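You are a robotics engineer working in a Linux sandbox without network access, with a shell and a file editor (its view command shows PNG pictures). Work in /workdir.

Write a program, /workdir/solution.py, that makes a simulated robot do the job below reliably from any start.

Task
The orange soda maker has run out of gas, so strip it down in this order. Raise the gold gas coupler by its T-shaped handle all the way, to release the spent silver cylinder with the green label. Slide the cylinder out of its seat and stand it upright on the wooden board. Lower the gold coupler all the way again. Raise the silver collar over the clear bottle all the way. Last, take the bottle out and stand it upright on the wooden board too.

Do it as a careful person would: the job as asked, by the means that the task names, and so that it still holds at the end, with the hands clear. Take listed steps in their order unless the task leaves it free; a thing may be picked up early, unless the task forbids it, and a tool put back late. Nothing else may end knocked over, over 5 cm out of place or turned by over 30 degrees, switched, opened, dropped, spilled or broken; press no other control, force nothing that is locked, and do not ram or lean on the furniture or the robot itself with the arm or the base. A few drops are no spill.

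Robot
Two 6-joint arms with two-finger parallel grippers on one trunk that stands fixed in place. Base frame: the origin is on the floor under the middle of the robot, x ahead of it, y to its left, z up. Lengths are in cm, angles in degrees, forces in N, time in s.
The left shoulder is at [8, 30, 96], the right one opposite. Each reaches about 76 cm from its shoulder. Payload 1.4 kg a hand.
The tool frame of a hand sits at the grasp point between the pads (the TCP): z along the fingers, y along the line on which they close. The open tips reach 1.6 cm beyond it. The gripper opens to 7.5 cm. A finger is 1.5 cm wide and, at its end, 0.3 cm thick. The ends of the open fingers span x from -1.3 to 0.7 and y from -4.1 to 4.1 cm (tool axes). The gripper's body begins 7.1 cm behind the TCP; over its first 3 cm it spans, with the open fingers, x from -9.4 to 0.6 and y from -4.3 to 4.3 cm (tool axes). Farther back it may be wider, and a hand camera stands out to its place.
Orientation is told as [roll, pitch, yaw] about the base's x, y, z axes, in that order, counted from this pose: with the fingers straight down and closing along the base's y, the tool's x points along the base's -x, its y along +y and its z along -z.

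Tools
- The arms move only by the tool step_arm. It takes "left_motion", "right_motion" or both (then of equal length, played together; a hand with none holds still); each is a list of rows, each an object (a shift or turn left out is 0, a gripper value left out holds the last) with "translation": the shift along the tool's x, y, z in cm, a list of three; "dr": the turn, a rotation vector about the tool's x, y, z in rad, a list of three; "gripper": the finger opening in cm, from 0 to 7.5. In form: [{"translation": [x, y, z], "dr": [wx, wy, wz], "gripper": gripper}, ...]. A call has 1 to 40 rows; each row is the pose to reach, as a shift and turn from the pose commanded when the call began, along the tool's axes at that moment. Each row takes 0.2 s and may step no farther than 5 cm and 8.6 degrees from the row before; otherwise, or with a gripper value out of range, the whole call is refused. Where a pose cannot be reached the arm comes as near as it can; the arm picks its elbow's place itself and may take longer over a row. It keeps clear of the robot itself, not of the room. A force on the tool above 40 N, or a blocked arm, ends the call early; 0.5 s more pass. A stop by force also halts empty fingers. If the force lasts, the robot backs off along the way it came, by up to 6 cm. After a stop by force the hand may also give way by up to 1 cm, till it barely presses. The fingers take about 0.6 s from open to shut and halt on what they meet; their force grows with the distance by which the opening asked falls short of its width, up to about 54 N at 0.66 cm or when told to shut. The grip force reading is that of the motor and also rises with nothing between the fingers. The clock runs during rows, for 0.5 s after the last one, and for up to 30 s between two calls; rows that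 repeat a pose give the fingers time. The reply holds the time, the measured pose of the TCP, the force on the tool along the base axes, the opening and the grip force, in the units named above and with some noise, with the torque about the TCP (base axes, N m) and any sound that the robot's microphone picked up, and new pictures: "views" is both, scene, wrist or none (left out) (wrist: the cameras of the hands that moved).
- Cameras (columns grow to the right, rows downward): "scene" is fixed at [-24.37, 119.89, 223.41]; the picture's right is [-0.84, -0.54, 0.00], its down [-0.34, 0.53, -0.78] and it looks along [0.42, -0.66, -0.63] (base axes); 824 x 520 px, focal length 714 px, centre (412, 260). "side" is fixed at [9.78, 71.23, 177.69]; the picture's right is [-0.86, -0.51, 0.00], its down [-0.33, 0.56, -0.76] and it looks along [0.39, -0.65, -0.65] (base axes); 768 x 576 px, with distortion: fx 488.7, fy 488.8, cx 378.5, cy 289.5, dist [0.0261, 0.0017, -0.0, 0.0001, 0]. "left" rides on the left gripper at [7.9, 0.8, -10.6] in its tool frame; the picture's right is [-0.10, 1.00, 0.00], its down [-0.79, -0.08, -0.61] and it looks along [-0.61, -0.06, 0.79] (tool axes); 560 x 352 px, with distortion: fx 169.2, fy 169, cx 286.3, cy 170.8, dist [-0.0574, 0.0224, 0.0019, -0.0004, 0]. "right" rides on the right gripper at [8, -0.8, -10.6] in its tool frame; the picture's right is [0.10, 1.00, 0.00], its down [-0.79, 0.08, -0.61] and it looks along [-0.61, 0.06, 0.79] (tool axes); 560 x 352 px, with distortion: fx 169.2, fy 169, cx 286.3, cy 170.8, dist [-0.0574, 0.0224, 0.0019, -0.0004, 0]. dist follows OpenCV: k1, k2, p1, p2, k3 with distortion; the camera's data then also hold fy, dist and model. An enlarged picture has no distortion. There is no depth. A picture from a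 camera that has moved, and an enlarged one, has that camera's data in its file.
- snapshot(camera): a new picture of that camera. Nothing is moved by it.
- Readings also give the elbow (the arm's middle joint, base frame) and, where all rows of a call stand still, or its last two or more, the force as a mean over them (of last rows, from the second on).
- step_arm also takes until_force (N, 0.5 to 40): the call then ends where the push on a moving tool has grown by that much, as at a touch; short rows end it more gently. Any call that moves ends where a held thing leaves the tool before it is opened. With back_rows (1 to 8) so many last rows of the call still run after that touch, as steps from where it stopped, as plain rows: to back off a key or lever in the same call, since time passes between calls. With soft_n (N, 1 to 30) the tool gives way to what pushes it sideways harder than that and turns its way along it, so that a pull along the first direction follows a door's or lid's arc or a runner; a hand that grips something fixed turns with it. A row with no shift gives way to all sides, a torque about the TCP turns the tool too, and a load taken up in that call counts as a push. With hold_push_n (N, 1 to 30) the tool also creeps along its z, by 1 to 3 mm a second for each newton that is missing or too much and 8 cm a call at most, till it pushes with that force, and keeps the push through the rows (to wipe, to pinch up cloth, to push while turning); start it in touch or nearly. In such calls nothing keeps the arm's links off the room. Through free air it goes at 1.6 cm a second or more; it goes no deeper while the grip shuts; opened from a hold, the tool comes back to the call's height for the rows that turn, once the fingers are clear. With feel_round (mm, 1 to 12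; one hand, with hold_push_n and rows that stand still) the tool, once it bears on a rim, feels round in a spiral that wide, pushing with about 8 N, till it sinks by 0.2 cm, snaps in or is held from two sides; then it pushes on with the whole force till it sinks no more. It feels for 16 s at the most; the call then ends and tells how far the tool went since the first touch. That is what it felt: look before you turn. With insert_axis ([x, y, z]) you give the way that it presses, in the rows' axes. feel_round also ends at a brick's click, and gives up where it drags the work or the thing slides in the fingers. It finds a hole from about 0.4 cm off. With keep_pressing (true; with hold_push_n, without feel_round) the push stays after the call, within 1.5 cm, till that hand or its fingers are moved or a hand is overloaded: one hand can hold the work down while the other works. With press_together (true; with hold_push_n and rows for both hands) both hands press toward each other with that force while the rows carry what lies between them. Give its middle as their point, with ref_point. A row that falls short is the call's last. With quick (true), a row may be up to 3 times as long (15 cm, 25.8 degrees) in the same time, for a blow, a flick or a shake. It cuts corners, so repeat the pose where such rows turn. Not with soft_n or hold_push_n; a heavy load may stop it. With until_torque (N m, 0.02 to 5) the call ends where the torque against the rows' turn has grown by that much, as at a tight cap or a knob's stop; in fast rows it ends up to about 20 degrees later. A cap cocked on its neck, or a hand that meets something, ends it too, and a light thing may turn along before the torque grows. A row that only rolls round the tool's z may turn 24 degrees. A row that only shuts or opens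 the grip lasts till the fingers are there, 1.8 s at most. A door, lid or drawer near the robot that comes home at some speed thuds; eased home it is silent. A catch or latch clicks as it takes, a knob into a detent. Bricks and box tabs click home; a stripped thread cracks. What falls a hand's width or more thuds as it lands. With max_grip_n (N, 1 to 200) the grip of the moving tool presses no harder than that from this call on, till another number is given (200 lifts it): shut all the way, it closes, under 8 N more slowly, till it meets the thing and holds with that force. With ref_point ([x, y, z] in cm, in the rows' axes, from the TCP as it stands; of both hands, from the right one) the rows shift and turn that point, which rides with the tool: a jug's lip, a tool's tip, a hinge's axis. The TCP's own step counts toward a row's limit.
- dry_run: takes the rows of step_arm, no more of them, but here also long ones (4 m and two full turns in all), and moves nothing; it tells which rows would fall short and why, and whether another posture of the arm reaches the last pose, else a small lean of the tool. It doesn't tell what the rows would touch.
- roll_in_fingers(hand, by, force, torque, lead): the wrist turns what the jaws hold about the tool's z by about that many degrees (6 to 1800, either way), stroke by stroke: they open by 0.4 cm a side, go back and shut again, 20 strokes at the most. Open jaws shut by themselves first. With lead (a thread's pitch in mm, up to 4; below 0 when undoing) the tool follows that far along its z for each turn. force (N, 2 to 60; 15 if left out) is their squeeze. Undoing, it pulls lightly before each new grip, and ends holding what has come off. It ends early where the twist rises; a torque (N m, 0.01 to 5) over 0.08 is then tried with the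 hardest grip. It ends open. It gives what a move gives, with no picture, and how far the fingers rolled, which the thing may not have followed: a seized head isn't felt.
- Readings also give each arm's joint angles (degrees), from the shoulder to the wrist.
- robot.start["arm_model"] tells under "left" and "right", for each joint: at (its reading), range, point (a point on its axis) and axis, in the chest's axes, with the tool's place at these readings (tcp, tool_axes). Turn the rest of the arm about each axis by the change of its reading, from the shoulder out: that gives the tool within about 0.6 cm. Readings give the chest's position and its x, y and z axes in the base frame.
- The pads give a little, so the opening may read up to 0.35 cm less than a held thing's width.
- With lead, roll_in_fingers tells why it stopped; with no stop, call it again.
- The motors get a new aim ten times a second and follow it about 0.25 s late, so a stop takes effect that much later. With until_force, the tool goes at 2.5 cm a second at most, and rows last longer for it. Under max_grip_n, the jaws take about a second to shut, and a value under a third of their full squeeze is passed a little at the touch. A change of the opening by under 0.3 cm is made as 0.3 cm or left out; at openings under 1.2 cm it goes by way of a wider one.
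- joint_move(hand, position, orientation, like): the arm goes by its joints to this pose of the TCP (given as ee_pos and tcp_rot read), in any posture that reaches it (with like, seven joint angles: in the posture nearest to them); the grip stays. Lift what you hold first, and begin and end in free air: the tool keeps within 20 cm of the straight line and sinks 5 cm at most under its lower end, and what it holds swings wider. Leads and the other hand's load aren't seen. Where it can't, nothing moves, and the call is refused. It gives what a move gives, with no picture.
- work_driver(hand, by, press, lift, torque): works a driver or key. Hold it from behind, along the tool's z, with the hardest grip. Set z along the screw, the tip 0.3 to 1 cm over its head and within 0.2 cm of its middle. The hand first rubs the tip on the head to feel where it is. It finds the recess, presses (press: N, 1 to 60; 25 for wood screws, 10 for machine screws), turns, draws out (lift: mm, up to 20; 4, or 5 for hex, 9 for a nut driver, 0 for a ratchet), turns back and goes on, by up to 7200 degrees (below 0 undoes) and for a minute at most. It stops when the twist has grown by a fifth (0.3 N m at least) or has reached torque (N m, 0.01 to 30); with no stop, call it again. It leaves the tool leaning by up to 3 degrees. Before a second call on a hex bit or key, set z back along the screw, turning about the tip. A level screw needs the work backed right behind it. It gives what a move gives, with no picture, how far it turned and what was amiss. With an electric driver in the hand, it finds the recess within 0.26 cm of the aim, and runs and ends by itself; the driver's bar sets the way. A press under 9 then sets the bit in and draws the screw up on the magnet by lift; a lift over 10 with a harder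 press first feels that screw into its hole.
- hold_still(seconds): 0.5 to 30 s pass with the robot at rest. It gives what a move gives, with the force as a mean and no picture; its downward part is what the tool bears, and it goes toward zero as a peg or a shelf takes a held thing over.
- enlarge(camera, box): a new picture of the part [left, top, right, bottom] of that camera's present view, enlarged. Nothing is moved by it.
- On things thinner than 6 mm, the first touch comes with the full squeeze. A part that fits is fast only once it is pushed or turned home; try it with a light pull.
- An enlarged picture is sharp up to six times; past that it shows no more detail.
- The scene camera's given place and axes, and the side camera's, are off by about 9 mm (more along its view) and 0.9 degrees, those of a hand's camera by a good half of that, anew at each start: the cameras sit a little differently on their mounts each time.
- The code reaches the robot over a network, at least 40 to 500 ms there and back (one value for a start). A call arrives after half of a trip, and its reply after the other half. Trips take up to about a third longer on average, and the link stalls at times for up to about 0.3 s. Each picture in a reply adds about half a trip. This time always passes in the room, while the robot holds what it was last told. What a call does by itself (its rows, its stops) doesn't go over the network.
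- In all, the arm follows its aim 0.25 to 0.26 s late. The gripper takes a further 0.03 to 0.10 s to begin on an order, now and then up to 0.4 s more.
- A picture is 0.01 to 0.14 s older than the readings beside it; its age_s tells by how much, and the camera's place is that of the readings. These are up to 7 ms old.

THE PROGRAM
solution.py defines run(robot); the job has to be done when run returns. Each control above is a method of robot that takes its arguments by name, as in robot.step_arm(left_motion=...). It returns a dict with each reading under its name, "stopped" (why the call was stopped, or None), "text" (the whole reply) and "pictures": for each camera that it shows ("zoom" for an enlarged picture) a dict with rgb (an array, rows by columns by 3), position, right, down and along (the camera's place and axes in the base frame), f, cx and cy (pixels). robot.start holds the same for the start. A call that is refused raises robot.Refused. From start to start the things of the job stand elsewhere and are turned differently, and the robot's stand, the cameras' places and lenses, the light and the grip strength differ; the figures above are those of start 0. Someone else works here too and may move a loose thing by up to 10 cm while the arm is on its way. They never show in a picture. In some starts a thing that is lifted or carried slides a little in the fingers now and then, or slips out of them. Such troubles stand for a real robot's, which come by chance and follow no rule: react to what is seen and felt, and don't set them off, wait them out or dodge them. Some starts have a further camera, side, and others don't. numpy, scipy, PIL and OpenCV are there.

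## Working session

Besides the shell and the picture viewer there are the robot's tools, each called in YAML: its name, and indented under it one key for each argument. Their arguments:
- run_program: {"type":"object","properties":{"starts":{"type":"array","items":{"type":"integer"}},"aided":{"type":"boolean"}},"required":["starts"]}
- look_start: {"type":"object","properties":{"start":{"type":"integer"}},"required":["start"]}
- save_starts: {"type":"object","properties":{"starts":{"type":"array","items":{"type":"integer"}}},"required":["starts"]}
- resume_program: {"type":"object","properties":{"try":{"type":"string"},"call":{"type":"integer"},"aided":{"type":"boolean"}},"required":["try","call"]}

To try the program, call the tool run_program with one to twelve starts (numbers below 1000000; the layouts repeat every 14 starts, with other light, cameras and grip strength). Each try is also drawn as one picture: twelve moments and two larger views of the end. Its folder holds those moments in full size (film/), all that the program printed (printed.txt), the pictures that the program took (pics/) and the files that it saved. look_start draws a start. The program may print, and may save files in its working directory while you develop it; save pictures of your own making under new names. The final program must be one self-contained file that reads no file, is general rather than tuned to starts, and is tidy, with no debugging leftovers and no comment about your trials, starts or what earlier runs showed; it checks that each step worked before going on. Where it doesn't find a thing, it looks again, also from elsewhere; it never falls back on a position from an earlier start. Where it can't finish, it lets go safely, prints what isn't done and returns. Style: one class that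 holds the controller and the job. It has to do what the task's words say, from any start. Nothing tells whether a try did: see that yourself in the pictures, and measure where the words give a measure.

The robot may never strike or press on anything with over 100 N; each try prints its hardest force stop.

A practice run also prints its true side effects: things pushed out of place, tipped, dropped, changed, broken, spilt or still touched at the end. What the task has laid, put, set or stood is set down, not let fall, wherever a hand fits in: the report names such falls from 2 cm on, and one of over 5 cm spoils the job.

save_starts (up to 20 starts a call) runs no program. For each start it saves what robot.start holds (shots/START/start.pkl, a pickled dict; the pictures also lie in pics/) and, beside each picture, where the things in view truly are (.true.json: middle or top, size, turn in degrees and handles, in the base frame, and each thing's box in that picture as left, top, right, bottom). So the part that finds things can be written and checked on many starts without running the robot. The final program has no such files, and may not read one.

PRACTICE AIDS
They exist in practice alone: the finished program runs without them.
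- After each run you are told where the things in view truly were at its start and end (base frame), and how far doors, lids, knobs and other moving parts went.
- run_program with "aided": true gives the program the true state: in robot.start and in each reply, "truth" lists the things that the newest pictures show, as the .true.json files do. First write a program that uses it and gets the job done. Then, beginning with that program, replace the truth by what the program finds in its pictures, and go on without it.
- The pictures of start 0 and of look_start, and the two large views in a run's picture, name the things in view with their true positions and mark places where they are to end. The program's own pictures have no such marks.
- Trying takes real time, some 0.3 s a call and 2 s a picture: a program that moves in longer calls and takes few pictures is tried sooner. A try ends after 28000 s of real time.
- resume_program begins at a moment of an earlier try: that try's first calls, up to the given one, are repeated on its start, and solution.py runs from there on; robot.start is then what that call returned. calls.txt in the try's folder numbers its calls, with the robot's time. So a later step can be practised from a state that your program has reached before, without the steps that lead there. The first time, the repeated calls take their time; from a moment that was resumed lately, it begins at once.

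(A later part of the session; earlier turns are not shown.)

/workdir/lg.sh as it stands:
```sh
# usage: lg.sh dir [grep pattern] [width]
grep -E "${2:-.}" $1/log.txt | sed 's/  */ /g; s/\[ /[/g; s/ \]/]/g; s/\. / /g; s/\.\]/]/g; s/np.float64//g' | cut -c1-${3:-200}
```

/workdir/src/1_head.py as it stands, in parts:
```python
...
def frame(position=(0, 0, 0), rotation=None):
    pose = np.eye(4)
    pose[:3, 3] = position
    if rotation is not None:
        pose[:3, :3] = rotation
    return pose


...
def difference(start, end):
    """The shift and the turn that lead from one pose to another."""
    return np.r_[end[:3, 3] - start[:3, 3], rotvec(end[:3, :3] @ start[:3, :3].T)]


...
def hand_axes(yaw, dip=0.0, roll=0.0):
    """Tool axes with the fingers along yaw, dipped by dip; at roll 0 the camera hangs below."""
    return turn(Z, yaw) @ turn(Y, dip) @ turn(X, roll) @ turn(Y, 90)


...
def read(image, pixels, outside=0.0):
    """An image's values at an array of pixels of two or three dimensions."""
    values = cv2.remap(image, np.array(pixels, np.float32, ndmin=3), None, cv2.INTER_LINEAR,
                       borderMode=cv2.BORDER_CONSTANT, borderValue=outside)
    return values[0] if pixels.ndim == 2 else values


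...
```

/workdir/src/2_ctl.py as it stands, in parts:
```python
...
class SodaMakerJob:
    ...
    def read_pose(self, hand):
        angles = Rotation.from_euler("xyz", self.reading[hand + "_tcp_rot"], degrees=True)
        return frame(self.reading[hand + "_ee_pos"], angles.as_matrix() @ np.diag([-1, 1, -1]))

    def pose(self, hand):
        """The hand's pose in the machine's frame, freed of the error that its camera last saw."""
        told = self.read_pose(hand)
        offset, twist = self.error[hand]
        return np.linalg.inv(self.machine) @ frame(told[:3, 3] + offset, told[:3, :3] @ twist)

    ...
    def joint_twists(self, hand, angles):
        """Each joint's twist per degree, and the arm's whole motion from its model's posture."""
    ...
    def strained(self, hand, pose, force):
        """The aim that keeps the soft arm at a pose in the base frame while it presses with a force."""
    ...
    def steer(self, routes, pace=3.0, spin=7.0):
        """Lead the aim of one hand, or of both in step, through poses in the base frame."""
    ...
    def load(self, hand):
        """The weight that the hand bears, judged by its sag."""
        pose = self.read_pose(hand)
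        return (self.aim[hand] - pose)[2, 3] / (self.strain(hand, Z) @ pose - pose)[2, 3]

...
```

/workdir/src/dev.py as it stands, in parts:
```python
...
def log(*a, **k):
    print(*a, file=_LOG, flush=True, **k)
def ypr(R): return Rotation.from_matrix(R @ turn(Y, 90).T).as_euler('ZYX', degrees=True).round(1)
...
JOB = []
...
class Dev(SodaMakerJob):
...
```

```bash
cd /workdir && sh lg.sh runs/013_start1 . 210; python3 -c "
import pickle,numpy as np
np.set_printoptions(precision=1,suppress=True)
for i,(m,b,y) in enumerate(pickle.load(open('layouts.pkl','rb'))): print(i,m,b-m,round(y%180))
"; cat shots/1/pics/*side.true.json | head -150 | tr -d ' \n' | cut -c1-3000
```

```text
[-5.3 -16.75 18.13] [54 0.8 4.4]
C 0.4406893264536791 W 14.522702538548334
1 148s r n3 [-8.8 -14.2 18.2] [44 2 6] lag [-0.5 0.3 6.8] F[6 -2 -8] w5.79 | m[57.7 -9.7]t0 y0 cp 5.2 col 4.5 cyl[-8.9 -13.3 3.7]t2 bot[0.1 6.2 1.5]t0
 miss [0.16 -0.2 -0.98] [0 1.6 -0.2] lag 6.83
2 149s r n2 [-9.2 -14.1 19.1] [44 3 6] lag [-0.3 0.3 7.9] F[2 -1 -12] w5.79 | m[57.7 -9.7]t0 y0 cp 5.2 col 4.5 cyl[-9.3 -13.3 4.6]t3 bot[0.1 6.2 1.5]t0
 miss [-0.25 -0.12 -2] [0.2 2.8 -0.5] lag 7.88
3 150s r n2 [-9.3 -14.1 18.8] [44 2 5] lag [-0.1 0.2 6.2] F[3 -1 -5] w5.79 | m[57.7 -9.7]t0 y0 cp 5.2 col 4.5 cyl[-9.3 -13.3 4.3]t2 bot[0.1 6.2 1.5]t0
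 miss [-0.27 -0.13 -0.35] [-0 1.3 -0.4] lag 6.17
4 152s r n2 [-9.3 -14.1 18.7] [44 2 5] lag [-0 0.2 6.2] F[-1 0 -6] w5.79 | m[57.7 -9.7]t0 y0 cp 5.2 col 4.5 cyl[-9.3 -13.3 4.3]t2 bot[0.1 6.2 1.5]t0
5 154s r n5 [-10.5 -8.2 17.1] [34 4 5] lag [-0.4 0.2 9.2] F[3 -1 -9] w5.79 | m[57.7 -9.7]t0 y0 cp 5.2 col 4.5 cyl[-10.6 -7.4 2.6]t3 bot[0.1 6.2 1.5]t0
 miss [0.01 -0.25 -1.99] [-1.1 3.3 0.1] lag 9.21
6 155s r n2 [-10.9 -8.3 18] [34 5 6] lag [-0.3 0.3 10.4] F[4 -1 -10] w5.79 | m[57.7 -9.7]t0 y0 cp 5.2 col 4.5 cyl[-11 -7.5 3.5]t5 bot[0.1 6.2 1.5]t0
 miss [-0.37 -0.32 -3.1] [-1.4 4.5 -0.5] lag 10.38
7 157s r n2 [-11.6 -8.5 14.5] [34 10 8] lag [0.7 0.5 11.9] F[0 0 -1] w5.76 !! stopped in row 2 (right hand): the arm was blocked; the commanded pose is now the measured one | m[57.7 -9.7]t0 y0 cp 5.2 col 4.5 cy
!! stopped in row 2 (right hand): the arm was blocked; the commanded pose is now the measured one
0 [63. -4. 91.] [-1.5 33.6  1.1] 94
1 [58. -9. 91.] [-1.4 35.9  1.1] 179
2 [63. -9. 91.] [ 0.  32.4  1.1] 2
3 [63. -9. 91.] [-0.9 33.8  1.1] 0
4 [68. -4. 91.] [-0.3 33.8  1.1] 179
5 [63. -4. 91.] [ 0.3 34.1  1.1] 87
6 [63. -9. 91.] [-1.4 33.7  1.1] 3
7 [63. -9. 91.] [-0.8 37.1  1.1] 179
8 [ 63. -14.  91.] [-2.4 34.7  1.1] 90
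9 [53. -9. 91.] [-0.1 34.5  1.1] 89
10 [68. -4. 91.] [-3.9 32.2  1.1] 92
11 [63. -4. 91.] [ 1.9 32.8  1.1] 94
12 [63. -9. 91.] [-1.6 35.2  1.1] 90
13 [63. -9. 91.] [ 2.1 33.5  1.1] 99
{"time_s":0.0,"things":[{"name":"gascoupler","centre":[55.7,-17.5,121.3],"handles":[[51.6,-17.5,120.8]],"moves":"slides","axis":[0.0,0.0,1.0],"now":-0.0,"shut_open":[0.0,5.2],"box":[364,172,400,210]},{"name":"gascylinder","centre":[58.0,-17.5,106.2],"size":[5.8,5.8,27.2],"yaw":180.0,"tilt":0,"foot_top_z":[92.6,119.8],"box":[377,222,380,294]},{"name":"woodenboard","centre":[56.6,26.9,92.1],"size":[36.0,25.0,2.2],"yaw":179.0,"tilt":0,"foot_top_z":[91.0,93.2],"box":[173,361,391,517]},{"name":"sodamakercollar","centre":[58.0,-1.6,116.6],"handles":[[58.0,3.3,116.3]],"moves":"slides","axis":[0.0,0.0,-1.0],"now":4.5,"shut_open":[0.0,4.5],"box":[320,229,354,266]},{"name":"sodabottle","centre":[58.0,-2.8,103.8],"size":[8.0,7.8,22.5],"yaw":180.0,"tilt":0,"foot_top_z":[92.6,115.1],"box":[326,254,363,343]},{"name":"dishcloth","centre":[53.2,-53.2,91.1],"corners":[[43.3,-62.1,91.1],[62.1,-62.7,91.1],[62.6,-44.1,91.1],[43.8,-43.4,91.1]],"top_z":91.6,"own_corners":[[43.8,-43.4,91.1],[43.3,-62.1,91.1],[62.1,-62.7,91.1],[62.6,-44.1,91.1]],"lies_open":1.0,"box":[387,232,449,269]},{"name":"cutlerydrawer","centre":[65.7,23.0,77.1],"handles":[[41.9,23.0,78.9]],"moves":"slides","axis":[-1.0,0.0,0.0],"now":0.0,"shut_open":[0.0,41.0],"box":[299,398,391,581]},{"name":"candledrawer","centre":[65.4,-42.0,76.9],"handles":[[41.9,-42.0,78.9]],"moves":"slides","axis":[-1.0,0.0,0.0],"now":0.0,"shut_open":[0.0,41.0],"box":[416,255,460,342]},{"name":"icedrawer","centre":[68.0,-43.0,95.5],"handles":[[59.4,-43.0,98.0]],"moves":"slides","axis":[-1.0,0.0,0.0],"now":0.0,"shut_open":[0.0,14.0],"box":[379,216,402,261]},{"name":"sodamaker","centre":[58.0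,-9.0,109.5],"size":[14.0,25.0,37.0],"yaw":180.0,"tilt":0,"foot_top_z":[91.0,128.0],"box":[309,170,399,360]},{"name":"icebutton","centre":[62.5,-37.0,113.0],"handles":[[62.3,-37.0,113.0]],"moves":"slides","axis":[1.0,0.0,0.0],"now":-0.0,"shut_open":[0.0,0.2]},{"name":"milkjug","centre":[60.3,52.1,96.0],"size":[11.8,8.1,10.0],"yaw":-80.0,"tilt":0,"foot_top_z":[91.0,101.0],"handles":[[61.2,47.0,96.6]],"box":[136,482,210,583]},{"name":"wrappingdrawer","centre":[65.7,23.0,61.2],"handles":[[41.9,23.0,63.0]],"moves":"slides","axis":[-1.0,0.0,0.0],"now":0.0,"shut_open":[0.0,41.0],"box":[318,446,395,581]}]}
```

```bash
cd /workdir && cat > job.py <<'EOF'
def run(robot):
    s=Dev.__new__(Dev); JOB.append(s); s.robot=robot; s.reading=dict(robot.start); h='right'
    s.error={k:(np.zeros(3),np.eye(3)) for k in s.SIDE}; s.machine=frame([57.8,-9.7,91]); s.aim={k:s.read_pose(k) for k in s.SIDE}
    R0=s.read_pose(h); log(s.pose(h)[:3,3],ypr(R0[:3,:3]))
    W=14.5
    try:
      for d in ([0,0,1],[0,0,2.5],[0,-2,2.5],[0,0,2.5],[-2,0,2.5],[0,0,2.5],[0,0,4],[0,-2,4],[0,0,4],[0,0,5.5],[0,0,6.5],[0,0,7.5],[0,0,8.5],[0,0,5],[0,-2,5],[0,-4,5],[0,-6,5]):
        g=frame(d)@R0; a=s.strained(h,g,W*Z); log(d)
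        s.steer({h:[a]},pace=1.5,spin=4)
    except Setback as e: log('!!',e)
EOF
cat src/1_head.py src/2_ctl.py src/dev.py job.py > solution.py
```

```text
(no output)
```

resume_program:
  try: "012_start1"
  call: 59
  aided: true

```text
start 1: the program ran to its end; ended at 136 s after 17 calls; force stops 0; side effects: soda gas is still touched; picture: runs/014_start1/film.png
truly, at the start (base frame, cm): gas coupler middle [55.7, -17.5, 121.3], slid to -0.0 (shut 0.0, open 5.2); gas cylinder middle [58.0, -17.5, 106.2], turned 180.0 degrees; wooden board middle [56.6, 26.9, 92.1], turned 179.0 degrees; soda maker collar middle [58.0, -1.6, 116.6], slid to 4.5 (shut 0.0, open 4.5); soda bottle middle [58.0, -2.8, 103.8], turned 180.0 degrees; dish cloth middle [53.2, -53.2, 91.1], its own corners [[43.8, -43.4, 91.1], [43.3, -62.1, 91.1], [62.1, -62.7, 91.1], [62.6, -44.1, 91.1]], 100% lying open; cutlery drawer middle [65.7, 23.0, 77.1], slid to 0.0 (shut 0.0, open 41.0); candle drawer middle [65.4, -42.0, 76.9], slid to 0.0 (shut 0.0, open 41.0); ice drawer middle [68.0, -43.0, 95.5], slid to 0.0 (shut 0.0, open 14.0); soda maker middle [58.0, -9.0, 109.5], turned 180.0 degrees; ice button middle [62.5, -37.0, 113.0], slid to -0.0 (shut 0.0, open 0.2); milk jug middle [60.3, 52.1, 96.0], turned -80.0 degrees; wrapping drawer middle [65.7, 23.0, 61.2], slid to 0.0 (shut 0.0, open 41.0)
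truly, at the end (base frame, cm): gas coupler middle [55.3, -18.1, 126.4], slid to 5.2 (shut 0.0, open 5.2); gas cylinder middle [57.1, -23.6, 112.1], turned 178.0 degrees; wooden board middle [56.6, 26.9, 92.1], turned 179.0 degrees; soda maker collar middle [57.8, -2.2, 116.6], slid to 4.5 (shut 0.0, open 4.5); soda bottle middle [57.8, -3.4, 103.8], turned 179.0 degrees; ice button middle [62.5, -37.0, 113.0], slid to -0.0 (shut 0.0, open 0.2); soda maker middle [57.7, -9.6, 109.5], turned 179.0 degrees; fizz button middle [57.8, -4.6, 128.3], slid to -0.0 (shut 0.0, open 0.2); old filter cartridge middle [78.0, -8.0, 116.9], turned -90.0 degrees; ice maker middle [79.0, -43.0, 104.5], turned -90.0 degrees; ice drawer middle [68.0, -43.0, 95.5], slid to 0.0 (shut 0.0, open 14.0); water filter middle [78.5, -8.0, 106.0], turned -90.0 degrees; dish cloth middle [53.2, -53.2, 91.1], its own corners [[43.8, -43.4, 91.1], [43.3, -62.1, 91.1], [62.1, -62.7, 91.1], [62.6, -44.1, 91.1]], 100% lying open; ice maker tank middle [89.0, -43.0, 103.0], turned -90.0 degrees; milk jug middle [60.3, 52.1, 96.0], turned -80.0 degrees; candle drawer middle [65.4, -42.0, 76.9], slid to 0.0 (shut 0.0, open 41.0)
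truly, parts that move: gas coupler slides from 0 (shut) to 52 (open) mm: -0 at the start, -0 to 52 on the way, 52 at the end; soda maker collar slides from 0 (shut) to 45 (open) mm: 45 at the start, 45 to 45 on the way, 45 at the end; cutlery drawer slides from 0 (shut) to 410 (open) mm: 0 at the start, 0 to 0 on the way, 0 at the end; candle drawer slides from 0 (shut) to 410 (open) mm: 0 at the start, 0 to 0 on the way, 0 at the end; ice drawer slides from 0 (shut) to 140 (open) mm: 0 at the start, 0 to 0 on the way, 0 at the end; ice button slides from 0 (shut) to 2 (open) mm: -0 at the start, -0 to -0 on the way, -0 at the end; wrapping drawer slides from 0 (shut) to 410 (open) mm: 0 at the start, 0 to 0 on the way, 0 at the end; fizz button slides from 0 (shut) to 2 (open) mm: -0 at the start, -0 to -0 on the way, -0 at the end
```

```bash
cd /workdir && sh lg.sh runs/014_start1 . 190 | sed 's/bot\[.*//'
```

```text
[0.2 -8.65 15.9] [54.1 0.6 4.1]
[0, 0, 1]
1 115s r n7 [0.4 -8.8 16.5] [54 2 5] lag [-0.8 0.2 8.7] F[-2 0 -14] w5.79 | m[57.8 -9.7]t0 y0 cp 5.2 col 4.5 cyl[0.1 -8.5 1.9]t2 
[0, 0, 2.5]
2 117s r n2 [0.4 -8.9 18] [53 2 6] lag [-1.1 0.3 8.8] F[1 0 -12] w5.79 | m[57.7 -9.6]t0 y-1 cp 5.2 col 4.5 cyl[0.2 -8.7 3.3]t2 
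[0, -2, 2.5]
3 118s r n2 [-0 -10.1 18.4] [54 2 6] lag [-0.7 -0.5 8.2] F[2 2 -14] w5.79 | m[57.7 -9.6]t0 y-1 cp 5.2 col 4.5 cyl[-0.2 -9.6 3.7]t4 
[0, 0, 2.5]
4 119s r n2 [0.2 -9.2 18.3] [53 2 6] lag [-0.9 0.7 8.4] F[1 -2 -12] w5.76 | m[57.7 -9.6]t0 y-1 cp 5.2 col 4.5 cyl[0.1 -9.1 3.7]t4 
[-2, 0, 2.5]
5 121s r n2 [-0.9 -9.3 19.1] [52 1 3] lag [-1.6 0.8 7.3] F[11 -2 -8] w5.76 | m[57.7 -9.6]t0 y-1 cp 5.2 col 4.5 cyl[-0.9 -9.3 4.5]t4 
[0, 0, 2.5]
6 122s r n2 [-0.4 -8.8 19.6] [53 1 5] lag [-0.3 0.2 7.2] F[-12 0 -13] w5.76 | m[57.7 -9.6]t0 y-1 cp 5.2 col 4.5 cyl[-0.5 -8.6 5]t4 
[0, 0, 4]
7 123s r n2 [-0.4 -8.7 20.4] [53 2 6] lag [-0.6 0.1 7.9] F[-6 0 -14] w5.76 | m[57.7 -9.6]t0 y-1 cp 5.2 col 4.5 cyl[-0.5 -8.5 5.8]t4 
[0, -2, 4]
8 125s r n2 [-0.5 -10.4 20.5] [54 2 6] lag [-0.4 -0.1 7.6] F[-6 0 -15] w5.76 | m[57.7 -9.6]t0 y-1 cp 5.2 col 4.5 cyl[-0.7 -10.1 5.9]t4 
[0, 0, 4]
9 126s r n2 [-0.1 -9.7 20.6] [52 2 6] lag [-0.8 1.2 7.7] F[-7 -3 -12] w5.79 | m[57.7 -9.6]t0 y-1 cp 5.2 col 4.5 cyl[-0.2 -9.6 6]t5 
[0, 0, 5.5]
10 127s r n2 [-0.1 -9.6 21.2] [52 2 7] lag [-1.1 1 8.7] F[-4 -3 -14] w5.76 | m[57.7 -9.6]t0 y-1 cp 5.2 col 4.5 cyl[-0.2 -9.4 6.5]t7 
[0, 0, 6.5]
11 128s r n1 [-0 -9.6 21.9] [52 3 8] lag [-1.3 1 9] F[-4 -4 -13] w5.76 | m[57.7 -9.6]t0 y-1 cp 5.2 col 4.5 cyl[-0.1 -9.4 7.2]t7 
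[0, 0, 7.5]
12 130s r n1 [0.1 -9.6 22.6] [52 3 8] lag [-1.6 1.1 9.3] F[-4 -3 -14] w5.76 | m[57.7 -9.6]t0 y-1 cp 5.2 col 4.5 cyl[0.1 -9.5 7.9]t7 
[0, 0, 8.5]
13 131s r n1 [-0.1 -9.6 22.7] [52 4 10] lag [-1.6 1.1 10.1] F[-6 -1 -17] w5.76 | m[57.7 -9.6]t0 y-1 cp 5.2 col 4.5 cyl[-0.2 -9.4 7.9]t8 
[0, 0, 5]
14 132s r n3 [0.2 -9.6 21.7] [51 2 7] lag [-1.3 1 7.6] F[4 -2 -6] w5.76 | m[57.7 -9.6]t0 y-1 cp 5.2 col 4.5 cyl[0.2 -9.4 7.1]t7 
[0, -2, 5]
15 134s r n2 [-0.4 -10.3 21.7] [54 2 6] lag [-0.7 -0.2 7.3] F[4 -1 -10] w5.76 | m[57.7 -9.6]t0 y-1 cp 5.2 col 4.5 cyl[-0.5 -9.8 7.1]t7 
[0, -4, 5]
16 135s r n2 [-0.5 -12.4 21.9] [54 2 6] lag [-0.5 -0 6.9] F[0 1 -9] w5.76 | m[57.7 -9.6]t0 y-1 cp 5.2 col 4.5 cyl[-0.6 -11.9 7.3]t7 
[0, -6, 5]
17 136s r n2 [-0.5 -14.4 22] [54 1 6] lag [-0.5 0.1 6.6] F[-11 3 -14] w5.76 | m[57.7 -9.6]t0 y-1 cp 5.2 col 4.5 cyl[-0.6 -14 7.5]t8 
```

```bash
cd /workdir && ls runs/014_start1 runs/014_start1/film; python3 -c "
from PIL import Image
print(Image.open('runs/014_start1/film.png').size)
import glob
print([Image.open(f).size for f in sorted(glob.glob('runs/014_start1/film/*'))][:2])"
```

```text
runs/014_start1:
calls.txt
film
film.png
log.txt
printed.txt
solution.py

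runs/014_start1/film:
00_0s.png
01_14s.png
02_25s.png
03_37s.png
04_49s.png
05_62s.png
06_75s.png
07_90s.png
08_101s.png
09_115s.png
10_128s.png
11_136s.png
(1280, 1000)
[(640, 400), (640, 400)]
```

View /workdir/runs/014_start1/film.png

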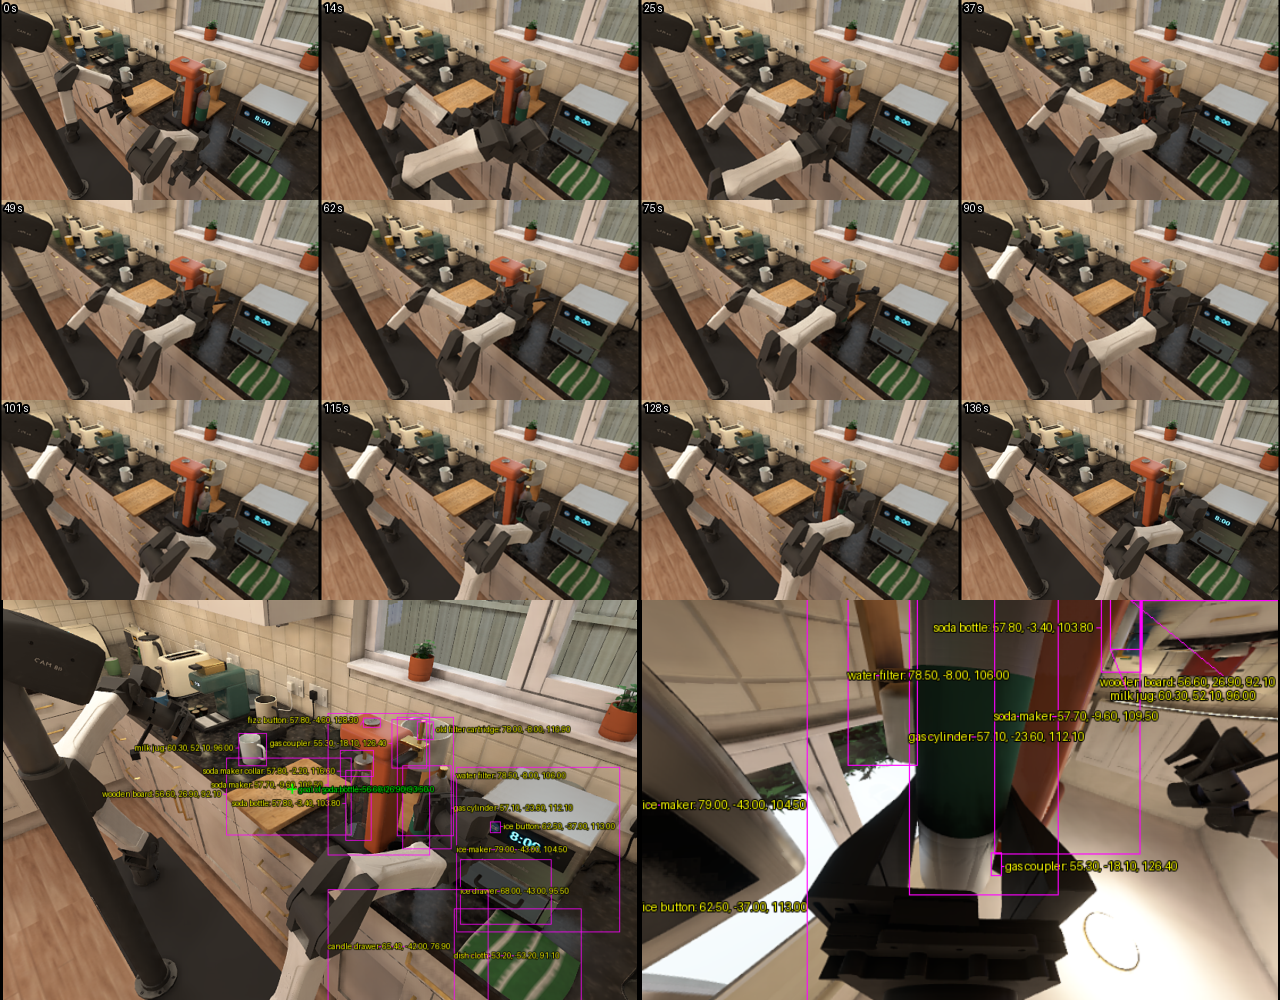

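```bash
cd /workdir && cat > job.py <<'EOF'
def run(robot):
    s=Dev.__new__(Dev); JOB.append(s); s.robot=robot; s.reading=dict(robot.start); h='right'
    s.error={k:(np.zeros(3),np.eye(3)) for k in s.SIDE}; s.machine=frame([57.8,-9.7,91]); s.aim={k:s.read_pose(k) for k in s.SIDE}
    R0=s.read_pose(h); log(s.pose(h)[:3,3],ypr(R0[:3,:3]))
    W=14.2; s.aim[h]=s.strained(h,R0,W*Z); 
    try:
      for d in ([0,0,0],[0,0,1],[0,0,2],[0,0,3],[0,0,3.6],[0,0,1],[0,0,-.3],[0,-1.5,0],[0,-3,0],[0,-4.5,0],[0,-6,0],[0,-3,0],[0,-1.5,0],[0,0,0],[0,1,0]):
        g=frame(d)@R0; a=s.strained(h,g,W*Z); log(d)
        s.steer({h:[a]},pace=1.5,spin=4)
    except Setback as e: log('!!',e)
EOF
cat src/1_head.py src/2_ctl.py src/dev.py job.py > solution.py
```

```text
(no output)
```

resume_program:
  try: "012_start1"
  call: 76
  aided: true

```text
start 1: the program ran to its end; ended at 153 s after 15 calls; force stops 0; side effects: soda gas is still touched; picture: runs/015_start1/film.png
truly, at the start (base frame, cm): gas coupler middle [55.7, -17.5, 121.3], slid to -0.0 (shut 0.0, open 5.2); gas cylinder middle [58.0, -17.5, 106.2], turned 180.0 degrees; wooden board middle [56.6, 26.9, 92.1], turned 179.0 degrees; soda maker collar middle [58.0, -1.6, 116.6], slid to 4.5 (shut 0.0, open 4.5); soda bottle middle [58.0, -2.8, 103.8], turned 180.0 degrees; dish cloth middle [53.2, -53.2, 91.1], its own corners [[43.8, -43.4, 91.1], [43.3, -62.1, 91.1], [62.1, -62.7, 91.1], [62.6, -44.1, 91.1]], 100% lying open; cutlery drawer middle [65.7, 23.0, 77.1], slid to 0.0 (shut 0.0, open 41.0); candle drawer middle [65.4, -42.0, 76.9], slid to 0.0 (shut 0.0, open 41.0); ice drawer middle [68.0, -43.0, 95.5], slid to 0.0 (shut 0.0, open 14.0); soda maker middle [58.0, -9.0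, 109.5], turned 180.0 degrees; ice button middle [62.5, -37.0, 113.0], slid to -0.0 (shut 0.0, open 0.2); milk jug middle [60.3, 52.1, 96.0], turned -80.0 degrees; wrapping drawer middle [65.7, 23.0, 61.2], slid to 0.0 (shut 0.0, open 41.0)
truly, at the end (base frame, cm): gas coupler middle [55.5, -18.2, 126.5], slid to 5.2 (shut 0.0, open 5.2); gas cylinder middle [57.8, -18.3, 111.4], turned -173.0 degrees; wooden board middle [56.6, 26.9, 92.1], turned 179.0 degrees; soda maker collar middle [57.8, -2.2, 116.6], slid to 4.5 (shut 0.0, open 4.5); soda bottle middle [57.8, -3.5, 103.8], turned 180.0 degrees; soda maker middle [57.8, -9.7, 109.5], turned 180.0 degrees; ice button middle [62.5, -37.0, 113.0], slid to -0.0 (shut 0.0, open 0.2); fizz button middle [57.8, -4.7, 128.3], slid to -0.0 (shut 0.0, open 0.2); old filter cartridge middle [78.0, -8.0, 116.9], turned -90.0 degrees; water filter middle [78.5, -8.0, 106.0], turned -90.0 degrees; ice maker middle [79.0, -43.0, 104.5], turned -90.0 degrees; ice drawer middle [68.0, -43.0, 95.5], slid to 0.0 (shut 0.0, open 14.0); new filter cartridge middle [84.0, 4.5, 96.7], turned -90.0 degrees; milk jug middle [60.3, 52.1, 96.0], turned -80.0 degrees; dish cloth middle [53.2, -53.2, 91.1], its own corners [[43.8, -43.4, 91.1], [43.3, -62.1, 91.1], [62.1, -62.7, 91.1], [62.6, -44.1, 91.1]], 100% lying open; ice maker tank middle [89.0, -43.0, 103.0], turned -90.0 degrees
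truly, parts that move: gas coupler slides from 0 (shut) to 52 (open) mm: -0 at the start, -0 to 52 on the way, 52 at the end; soda maker collar slides from 0 (shut) to 45 (open) mm: 45 at the start, 45 to 45 on the way, 45 at the end; cutlery drawer slides from 0 (shut) to 410 (open) mm: 0 at the start, 0 to 0 on the way, 0 at the end; candle drawer slides from 0 (shut) to 410 (open) mm: 0 at the start, 0 to 0 on the way, 0 at the end; ice drawer slides from 0 (shut) to 140 (open) mm: 0 at the start, 0 to 0 on the way, 0 at the end; ice button slides from 0 (shut) to 2 (open) mm: -0 at the start, -0 to -0 on the way, -0 at the end; wrapping drawer slides from 0 (shut) to 410 (open) mm: 0 at the start, 0 to 0 on the way, 0 at the end; fizz button slides from 0 (shut) to 2 (open) mm: -0 at the start, -0 to -0 on the way, -0 at the end
```

```bash
cd /workdir && sh lg.sh runs/015_start1 . 190 | sed 's/bot\[.*//'; ls runs/012_start1/pics | head -40
```

```text
[0.05 -8.71 21.08] [54.2 0.2 3.5]
[0, 0, 0]
1 136s r n1 [0.1 -8.7 21.1] [54 0 4] lag [-1.3 0.1 8.2] F[7 0 -8] w5.79 | m[57.7 -9.7]t0 y0 cp 5.2 col 4.5 cyl[-0.1 -8.4 6.5]t1 
[0, 0, 1]
2 137s r n1 [-0.1 -8.7 21.1] [54 0 4] lag [-1.3 0.1 9.2] F[1 0 -14] w5.79 | m[57.7 -9.7]t0 y0 cp 5.2 col 4.5 cyl[-0.3 -8.4 6.5]t1 
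[0, 0, 2]
3 138s r n1 [-0.2 -8.7 21.6] [54 1 5] lag [-1.3 0.1 9.8] F[0 0 -14] w5.79 | m[57.7 -9.7]t0 y0 cp 5.2 col 4.5 cyl[-0.4 -8.4 6.9]t1 
[0, 0, 3]
4 140s r n1 [-0.5 -8.7 21.6] [54 2 6] lag [-1.2 0.1 10.7] F[-1 0 -16] w5.79 | m[57.7 -9.7]t0 y0 cp 5.2 col 4.5 cyl[-0.7 -8.4 6.9]t3 
[0, 0, 3.6]
5 141s r n1 [-0.6 -8.7 21.6] [54 3 7] lag [-1.2 0.1 11.3] F[-7 1 -19] w5.79 | m[57.7 -9.7]t0 y0 cp 5.2 col 4.5 cyl[-0.8 -8.4 6.9]t4 
[0, 0, 1]
6 142s r n2 [-0.3 -8.7 21.5] [54 1 5] lag [-1 0.1 8.8] F[4 0 -5] w5.79 | m[57.7 -9.7]t0 y0 cp 5.2 col 4.5 cyl[-0.5 -8.4 6.9]t1 
[0, 0, -0.3]
7 143s r n1 [-0.1 -8.9 21.5] [53 0 3] lag [-1.1 0.2 7.5] F[5 1 -5] w5.79 | m[57.7 -9.7]t0 y0 cp 5.2 col 4.5 cyl[-0.2 -8.6 6.9]t0 
[0, -1.5, 0]
8 144s r n1 [-0.4 -9.5 21.5] [54 0 4] lag [-0.8 -0.6 7.7] F[-1 3 -10] w5.79 | m[57.7 -9.7]t0 y0 cp 5.2 col 4.5 cyl[-0.7 -9.1 6.9]t3 
[0, -3, 0]
9 145s r n1 [-0.9 -10.5 21.4] [56 0 3] lag [-0.3 -1 7.5] F[-8 4 -11] w5.79 | m[57.7 -9.7]t0 y0 cp 5.2 col 4.5 cyl[-1.3 -10.1 6.9]t8 
[0, -4.5, 0]
10 147s r n1 [-1.1 -11.6 21.5] [57 0 3] lag [-0.1 -1.4 7.3] F[-10 4 -13] w5.79 | m[57.7 -9.7]t0 y0 cp 5.2 col 4.5 cyl[-1.6 -11.4 7]t14 
[0, -6, 0]
11 148s r n1 [-1.5 -12.9 21.8] [59 -1 2] lag [0.3 -1.6 6.8] F[-7 5 -12] w5.76 | m[57.7 -9.7]t0 y0 cp 5.2 col 4.5 cyl[-2 -12.8 7.3]t21 
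[0, -3, 0]
12 149s r n2 [-0.8 -11.3 21.7] [57 -1 2] lag [-0.3 -0.3 7.3] F[-1 -1 -8] w5.76 | m[57.8 -9.7]t0 y0 cp 5.2 col 4.5 cyl[-1.3 -11.3 7.1]t14 
[0, -1.5, 0]
13 150s r n1 [-0.4 -10.3 21.6] [56 -1 2] lag [-0.8 0.2 7.5] F[3 -2 -10] w5.76 | m[57.8 -9.7]t0 y0 cp 5.2 col 4.5 cyl[-0.8 -10.2 6.9]t9 
[0, 0, 0]
14 151s r n1 [0.1 -9.2 21.5] [54 0 2] lag [-1.3 0.6 7.9] F[4 -1 -8] w5.73 | m[57.8 -9.7]t0 y0 cp 5.2 col 4.5 cyl[-0.2 -9 6.8]t4 
[0, 1, 0]
15 152s r n1 [0.2 -8.8 21.5] [54 0 2] lag [-1.4 1.1 8] F[6 -4 -9] w5.73 | m[57.8 -9.7]t0 y0 cp 5.2 col 4.5 cyl[0 -8.6 6.8]t2 
000_left.json
000_left.png
000_right.json
000_right.png
000_scene.json
000_scene.png
000_side.json
000_side.png
002_scene.json
002_scene.png
003_side.json
003_side.png
005_left.json
005_left.png
011_left.json
011_left.png
018_right.json
018_right.png
023_right.json
023_right.png
030_right.json
030_right.png
053_right.json
053_right.png
059_left.json
059_left.png
065_right.json
065_right.png
068_right.json
068_right.png
105_right.json
105_right.png
```

```bash
cd /workdir && cat > job.py <<'EOF'
def ik(s,hand,pose):
    angles = np.array(s.reading[hand + "_joint angles"])
    twists, motion = s.joint_twists(hand, angles)
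    tool = np.linalg.inv(motion) @ s.read_pose(hand)
    for _ in range(20):
        now = motion @ tool
        jacobian = np.c_[twists[:, :3] + np.cross(twists[:, 3:], now[:3, 3]), twists[:, 3:]]
        change = np.linalg.lstsq(jacobian.T, difference(now, pose), rcond=1e-4)[0]
        if np.abs(change).max() < 0.02: break
        angles = angles + change * min(1, 15 / np.abs(change).max())
        twists, motion = s.joint_twists(hand, angles)
    return angles
def run(robot):
    s=Dev.__new__(Dev); JOB.append(s); s.robot=robot; s.reading=dict(robot.start); h='right'
    s.error={k:(np.zeros(3),np.eye(3)) for k in s.SIDE}; s.machine=frame([58,-9,91]); s.aim={k:s.read_pose(k) for k in s.SIDE}
    R0=s.read_pose(h); W=14.5
    s.aim[h]=s.strained(h,R0,W*Z)
    off=ypr(R0[:3,:3])-[55,0,0]; z=s.pose(h)[2,3]; rec=[]
    def G(x,y,yaw): return s.machine@frame([x,y,z],hand_axes(yaw+off[0],off[1],off[2]))
    def rep(tag,g):
        p=s.read_pose(h); a=s.aim[h]; d=difference(p,a); m=difference(g,p)
        log('@',tag,'miss',m[:3].round(1),np.degrees(m[3:]).round(1),'lag %.1f cm %.1f deg'%(np.linalg.norm(d[:3]),np.degrees(np.linalg.norm(d[3:]))),'dq',(ik(s,h,a)-s.reading[h+'_joint angles'])[[0,1,3,4,5,6]].round(1))
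        rec.append((a,p,g,s.reading[h+'_joint angles'])); pickle.dump(rec,open('rec.pkl','wb'))
    for seq in ([(-11,-14,y) for y in (60,50,42,36,30,24)],[(-11,y,75) for y in (-14,-6,2,8,14)],[(-11,-14,60)]+[(-11,y,58) for y in (-10,-6,-2,2,6)]):
      for (x,y,yaw) in seq:
        g=G(x,y,yaw)
        try:
            s.steer({h:[s.strained(h,g,W*Z)]},pace=1.5,spin=4); rep((x,y,yaw),g)
            s.steer({h:[s.aim[h]]}); 
        except Setback as e: log('@ !!',(x,y,yaw),e); break
EOF
cat src/1_head.py src/2_ctl.py src/dev.py job.py > solution.py
```

```text
(no output)
```

resume_program:
  try: "012_start1"
  call: 83
  aided: true

```text
start 1: the program ran to its end; ended at 182 s after 25 calls; force stops 0; side effects: soda gas is still touched; picture: runs/016_start1/film.png
truly, at the start (base frame, cm): gas coupler middle [55.7, -17.5, 121.3], slid to -0.0 (shut 0.0, open 5.2); gas cylinder middle [58.0, -17.5, 106.2], turned 180.0 degrees; wooden board middle [56.6, 26.9, 92.1], turned 179.0 degrees; soda maker collar middle [58.0, -1.6, 116.6], slid to 4.5 (shut 0.0, open 4.5); soda bottle middle [58.0, -2.8, 103.8], turned 180.0 degrees; dish cloth middle [53.2, -53.2, 91.1], its own corners [[43.8, -43.4, 91.1], [43.3, -62.1, 91.1], [62.1, -62.7, 91.1], [62.6, -44.1, 91.1]], 100% lying open; cutlery drawer middle [65.7, 23.0, 77.1], slid to 0.0 (shut 0.0, open 41.0); candle drawer middle [65.4, -42.0, 76.9], slid to 0.0 (shut 0.0, open 41.0); ice drawer middle [68.0, -43.0, 95.5], slid to 0.0 (shut 0.0, open 14.0); soda maker middle [58.0, -9.0, 109.5], turned 180.0 degrees; ice button middle [62.5, -37.0, 113.0], slid to -0.0 (shut 0.0, open 0.2); milk jug middle [60.3, 52.1, 96.0], turned -80.0 degrees; wrapping drawer middle [65.7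, 23.0, 61.2], slid to 0.0 (shut 0.0, open 41.0)
truly, at the end (base frame, cm): gas coupler middle [55.4, -18.1, 126.5], slid to 5.2 (shut 0.0, open 5.2); gas cylinder middle [46.0, -3.3, 107.6], turned -177.0 degrees; wooden board middle [56.6, 26.9, 92.1], turned 179.0 degrees; soda maker collar middle [57.8, -2.2, 116.6], slid to 4.5 (shut 0.0, open 4.5); soda bottle middle [57.8, -3.5, 103.8], turned 180.0 degrees; soda maker middle [57.7, -9.7, 109.5], turned 180.0 degrees; fizz button middle [57.8, -4.7, 128.3], slid to -0.0 (shut 0.0, open 0.2); old filter cartridge middle [78.0, -8.0, 116.9], turned -90.0 degrees; water filter middle [78.5, -8.0, 106.0], turned -90.0 degrees; ice button middle [62.5, -37.0, 113.0], slid to -0.0 (shut 0.0, open 0.2); milk jug middle [60.3, 52.1, 96.0], turned -80.0 degrees; new filter cartridge middle [84.0, 4.5, 96.7], turned -90.0 degrees; water jug middle [85.6, 11.2, 98.5], turned -70.0 degrees
truly, parts that move: gas coupler slides from 0 (shut) to 52 (open) mm: -0 at the start, -0 to 52 on the way, 52 at the end; soda maker collar slides from 0 (shut) to 45 (open) mm: 45 at the start, 45 to 45 on the way, 45 at the end; cutlery drawer slides from 0 (shut) to 410 (open) mm: 0 at the start, 0 to 0 on the way, 0 at the end; candle drawer slides from 0 (shut) to 410 (open) mm: 0 at the start, 0 to 0 on the way, 0 at the end; ice drawer slides from 0 (shut) to 140 (open) mm: 0 at the start, 0 to 0 on the way, 0 at the end; ice button slides from 0 (shut) to 2 (open) mm: -0 at the start, -0 to -0 on the way, -0 at the end; wrapping drawer slides from 0 (shut) to 410 (open) mm: 0 at the start, 0 to 0 on the way, 0 at the end; fizz button slides from 0 (shut) to 2 (open) mm: -0 at the start, -0 to -0 on the way, -0 at the end
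```

```bash
cd /workdir && sh lg.sh runs/016_start1 '^@|!!' 190 | sed 's/bot\[.*//'
```

```text
@ (-11, -14, 60) miss [0.2 -0.4 0.3] [0 -0.5 -0.4] lag 5.1 cm 9.4 deg dq [0.5 -4.1 -3.3 -1.9 -0.5 -0.1]
@ (-11, -14, 50) miss [0.3 -0.3 0.4] [-0.2 -1.3 0.3] lag 5.8 cm 9.5 deg dq [0.6 -4.5 -3.4 -1.7 0.5 0.1]
@ (-11, -14, 42) miss [0.2 -0.3 -0.1] [-0.1 -0.2 0.1] lag 7.1 cm 11.5 deg dq [0.5 -4.6 -4.2 -3.1 0.4 0.5]
@ (-11, -14, 36) miss [0 -0.3 -0.3] [-0.3 0.4 -0] lag 7.9 cm 12.8 deg dq [0.4 -4.3 -4.6 -4.5 0.2 0.8]
@ (-11, -14, 30) miss [0.2 -0.2 -0.4] [-0.5 0.5 -0.2] lag 8.5 cm 13.5 deg dq [0.2 -4.6 -4.4 -4.9 -0.1 0.9]
@ (-11, -14, 24) miss [0.2 -0.2 -0.6] [-0.6 0.9 -0.1] lag 9.3 cm 14.4 deg dq [0.3 -4.7 -4.7 -5.4 0.1 1]
13 165s r n14 [-12.6 -13.6 19.3] [77 0 1] lag [0.1 0 3.5] F[-4 1 -8] w5.79 !! ['right hand out of reach, approached as far as the arm can: row 14 (row 14: joint 5 at its end (1 is at the sho
@ !! (-11, -14, 75) a pose was out of reach
@ (-11, -14, 60) miss [0.2 -0.1 0.4] [-0 -1.4 0.8] lag 5.0 cm 8.4 deg dq [0.2 -4.5 -3.1 -0.2 0.5 -0.6]
@ (-11, -10, 58) miss [0.1 -0.1 0.1] [-0.1 -0.5 0.4] lag 6.0 cm 10.2 deg dq [0.3 -4.3 -3.6 -2.8 0.4 0.5]
@ (-11, -6, 58) miss [0.1 -0.2 -0] [-0.5 -0.1 0.2] lag 6.9 cm 11.4 deg dq [0.3 -4.3 -3.7 -4.4 0.3 1.1]
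@ (-11, -2, 58) miss [-0.3 -0.2 -0.2] [-0.9 0.1 0.2] lag 7.8 cm 12.5 deg dq [0.2 -3.6 -4.6 -5.5 0.1 1.6]
@ (-11, 2, 58) miss [-0.4 -0.5 -0.5] [-1.3 0.5 0.2] lag 8.8 cm 13.8 deg dq [0.5 -3.6 -5.2 -6.2 0.4 1.9]
@ (-11, 6, 58) miss [-0.5 -0.6 -0.5] [-1.5 0.5 0.3] lag 9.6 cm 14.6 deg dq [0.6 -3.4 -5.7 -6.6 0.7 1.9]
```

```bash
cd /workdir && python3 - <<'EOF'
s=open('job.py').read()
i=s.index('    for seq in'); j=s.index('      for (x,y,yaw) in seq')
s=s[:i]+"    for seq in ([(-11,-14,y) for y in (40,24,20,16,12,8,4,0)],[(-11,-14,55)]+[(-11,y,58) for y in (0,6,8,10,12,14,16,18)],[(-11,-2,65)]+[(-11,y,75) for y in (6,12,16,18)],[(-11,0,65)]+[(-11,y,80) for y in (8,14,18)]):\n"+s[j:]
s=s.replace("s.steer({h:[s.aim[h]]}); ","log('@   still'); s.steer({h:[s.aim[h]]}); ")
open('job.py','w').write(s)
EOF
cat src/1_head.py src/2_ctl.py src/dev.py job.py > solution.py
```

```text
(no output)
```

resume_program:
  try: "012_start1"
  call: 83
  aided: true

```text
start 1: the program ran to its end; ended at 215 s after 45 calls; force stops 0; side effects: soda gas is still touched; picture: runs/017_start1/film.png
truly, at the start (base frame, cm): gas coupler middle [55.7, -17.5, 121.3], slid to -0.0 (shut 0.0, open 5.2); gas cylinder middle [58.0, -17.5, 106.2], turned 180.0 degrees; wooden board middle [56.6, 26.9, 92.1], turned 179.0 degrees; soda maker collar middle [58.0, -1.6, 116.6], slid to 4.5 (shut 0.0, open 4.5); soda bottle middle [58.0, -2.8, 103.8], turned 180.0 degrees; dish cloth middle [53.2, -53.2, 91.1], its own corners [[43.8, -43.4, 91.1], [43.3, -62.1, 91.1], [62.1, -62.7, 91.1], [62.6, -44.1, 91.1]], 100% lying open; cutlery drawer middle [65.7, 23.0, 77.1], slid to 0.0 (shut 0.0, open 41.0); candle drawer middle [65.4, -42.0, 76.9], slid to 0.0 (shut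 0.0, open 41.0); ice drawer middle [68.0, -43.0, 95.5], slid to 0.0 (shut 0.0, open 14.0); soda maker middle [58.0, -9.0, 109.5], turned 180.0 degrees; ice button middle [62.5, -37.0, 113.0], slid to -0.0 (shut 0.0, open 0.2); milk jug middle [60.3, 52.1, 96.0], turned -80.0 degrees; wrapping drawer middle [65.7, 23.0, 61.2], slid to 0.0 (shut 0.0, open 41.0)
truly, at the end (base frame, cm): gas coupler middle [55.4, -18.1, 126.5], slid to 5.2 (shut 0.0, open 5.2); gas cylinder middle [44.9, 9.1, 112.5], turned -155.0 degrees; wooden board middle [56.6, 26.9, 92.1], turned 179.0 degrees; soda maker collar middle [57.8, -2.2, 116.6], slid to 4.5 (shut 0.0, open 4.5); soda bottle middle [57.8, -3.5, 103.8], turned 180.0 degrees; soda maker middle [57.7, -9.7, 109.5], turned 180.0 degrees; fizz button middle [57.8, -4.7, 128.3], slid to -0.0 (shut 0.0, open 0.2); old filter cartridge middle [78.0, -8.0, 116.9], turned -90.0 degrees; milk jug middle [60.3, 52.1, 96.0], turned -80.0 degrees; water filter middle [78.5, -8.0, 106.0], turned -90.0 degrees; new filter cartridge middle [84.0, 4.5, 96.7], turned -90.0 degrees; water jug middle [85.6, 11.2, 98.5], turned -70.0 degrees; cutlery drawer middle [65.7, 23.0, 77.1], slid to 0.0 (shut 0.0, open 41.0)
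truly, parts that move: gas coupler slides from 0 (shut) to 52 (open) mm: -0 at the start, -0 to 52 on the way, 52 at the end; soda maker collar slides from 0 (shut) to 45 (open) mm: 45 at the start, 45 to 45 on the way, 45 at the end; cutlery drawer slides from 0 (shut) to 410 (open) mm: 0 at the start, 0 to 0 on the way, 0 at the end; candle drawer slides from 0 (shut) to 410 (open) mm: 0 at the start, 0 to 0 on the way, 0 at the end; ice drawer slides from 0 (shut) to 140 (open) mm: 0 at the start, 0 to 0 on the way, 0 at the end; ice button slides from 0 (shut) to 2 (open) mm: -0 at the start, -0 to -0 on the way, -0 at the end; wrapping drawer slides from 0 (shut) to 410 (open) mm: 0 at the start, 0 to 0 on the way, 0 at the end; fizz button slides from 0 (shut) to 2 (open) mm: -0 at the start, -0 to -0 on the way, -0 at the end
```

```bash
cd /workdir && sh lg.sh runs/017_start1 '^@|!!' 190 | sed 's/bot\[.*//'
```

```text
@ (-11, -14, 40) miss [0.2 -0.2 0.1] [-0.1 -0.5 -0.1] lag 7.1 cm 11.5 deg dq [0.4 -4.3 -4.2 -3.2 0.1 0.4]
@ still
@ (-11, -14, 24) miss [0.1 -0.2 -0.6] [-0.6 0.9 -0.2] lag 9.3 cm 14.4 deg dq [0.3 -4.7 -4.8 -5.2 -0.1 0.9]
@ still
@ (-11, -14, 20) miss [0.1 -0.4 -0.9] [-0.7 1.4 -0.4] lag 9.8 cm 15.2 deg dq [0.4 -4.6 -5.1 -5.7 -0.1 1]
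@ still
@ (-11, -14, 16) miss [0 -0.2 -1] [-0.8 1.5 0.1] lag 10.1 cm 15.5 deg dq [0.5 -4.7 -5.3 -5.7 0.5 1]
@ still
9 159s r n2 [-11.5 -14.4 14.3] [11 9 4] lag [-0 0.4 13] F[0 0 0] w5.76 !! stopped in row 2 (right hand): the arm was blocked; the commanded pose is now the measured one | m[57.7 -9.7]t0 y0 c
@ !! (-11, -14, 12) stopped in row 2 (right hand): the arm was blocked; the commanded pose is now the measured one
@ (-11, -14, 55) miss [-0.8 0.3 3.2] [1.5 -3.4 0.4] lag 2.6 cm 7.6 deg dq [0.2 -0.8 -3.6 1.9 0.1 -5.2]
@ still
@ (-11, 0, 58) miss [-1.1 -0 3.3] [0.5 -2.6 0.6] lag 4.7 cm 9.9 deg dq [-0.2 -0.2 -2.7 -7.2 0.2 0.3]
@ still
@ (-11, 6, 58) miss [-1.2 -0.2 3.2] [-0.2 -2.3 0.7] lag 5.9 cm 11.6 deg dq [-0.3 -0.4 -2.7 -9.4 0.3 1.5]
@ still
@ (-11, 8, 58) miss [-1.3 -0.4 3.3] [-0.2 -2.5 0.9] lag 6.2 cm 11.8 deg dq [-0.2 -0.3 -2.9 -9.4 0.6 1.8]
@ still
@ (-11, 10, 58) miss [-1.3 -0.3 3.5] [-0.4 -2.6 0.9] lag 6.3 cm 12.1 deg dq [-0.3 -0.5 -2.5 -10.1 0.4 2.2]
@ still
@ (-11, 12, 58) miss [-1.3 -0.4 3.3] [-0.7 -2.4 1] lag 6.9 cm 12.8 deg dq [-0.3 -0.7 -2.8 -10.2 0.6 2.4]
@ still
@ (-11, 14, 58) miss [-1.2 -0.4 3.6] [-0.7 -2.9 1] lag 7.0 cm 12.9 deg dq [-0.4 -0.8 -2.6 -10.3 0.5 2.7]
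@ still
@ (-11, 16, 58) miss [-1.4 -0.5 3.7] [-0.8 -2.9 1.2] lag 7.2 cm 13.3 deg dq [-0.4 -0.6 -2.8 -10.6 0.7 2.9]
@ still
@ (-11, 18, 58) miss [-1.5 -0.4 3.9] [-1 -3.2 1.2] lag 7.4 cm 13.7 deg dq [-0.7 -0.8 -2.7 -10.9 0.5 3.2]
@ still
@ (-11, -2, 65) miss [-0.3 0.1 2.9] [0.5 -1.7 -0.2] lag 4.0 cm 9.7 deg dq [-0.3 -1.8 -1.3 -6.4 -0.8 -0.3]
@ still
@ (-11, 6, 75) miss [-1.1 -0.1 4] [0.4 -3.4 0.5] lag 3.6 cm 8.5 deg dq [-0.2 -0.1 -1.7 -7.8 -0 1.4]
@ still
@ (-11, 12, 75) miss [-1.3 -0.3 4.1] [-0 -3.2 0.7] lag 4.7 cm 10.2 deg dq [-0.4 -0.3 -1.7 -9.9 0 2.5]
@ still
@ (-11, 16, 75) miss [-1.5 -0.4 4.2] [-0.3 -3.2 0.9] lag 5.4 cm 11.2 deg dq [-0.4 -0.4 -1.8 -10.8 0.3 2.8]
@ still
@ (-11, 18, 75) miss [-1.4 -0.5 4.5] [-0.2 -3.5 0.9] lag 5.6 cm 11.3 deg dq [-0.4 -0.6 -1.7 -11 0.3 3.1]
@ still
@ (-11, 0, 65) miss [-0.3 -0 3] [0.4 -2.4 -0.2] lag 4.3 cm 9.5 deg dq [-0.1 -1.8 -1.5 -6.5 -0.6 0.4]
@ still
@ (-11, 8, 80) miss [-1.1 -0.2 4.3] [0.4 -3.6 0] lag 3.3 cm 8.3 deg dq [-0.2 0.1 -1.3 -8.7 -0.6 1.9]
@ still
@ (-11, 14, 80) miss [-1.4 -0.5 4.4] [0.2 -3.4 0.9] lag 4.4 cm 9.8 deg dq [-0.2 -0.2 -1.6 -10 0.5 2.6]
@ still
@ (-11, 18, 80) miss [-1.6 -0.5 4.6] [-0.2 -3.5 0.7] lag 5.1 cm 10.9 deg dq [-0.6 -0.1 -1.9 -11.2 -0.1 3.3]
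@ still
```

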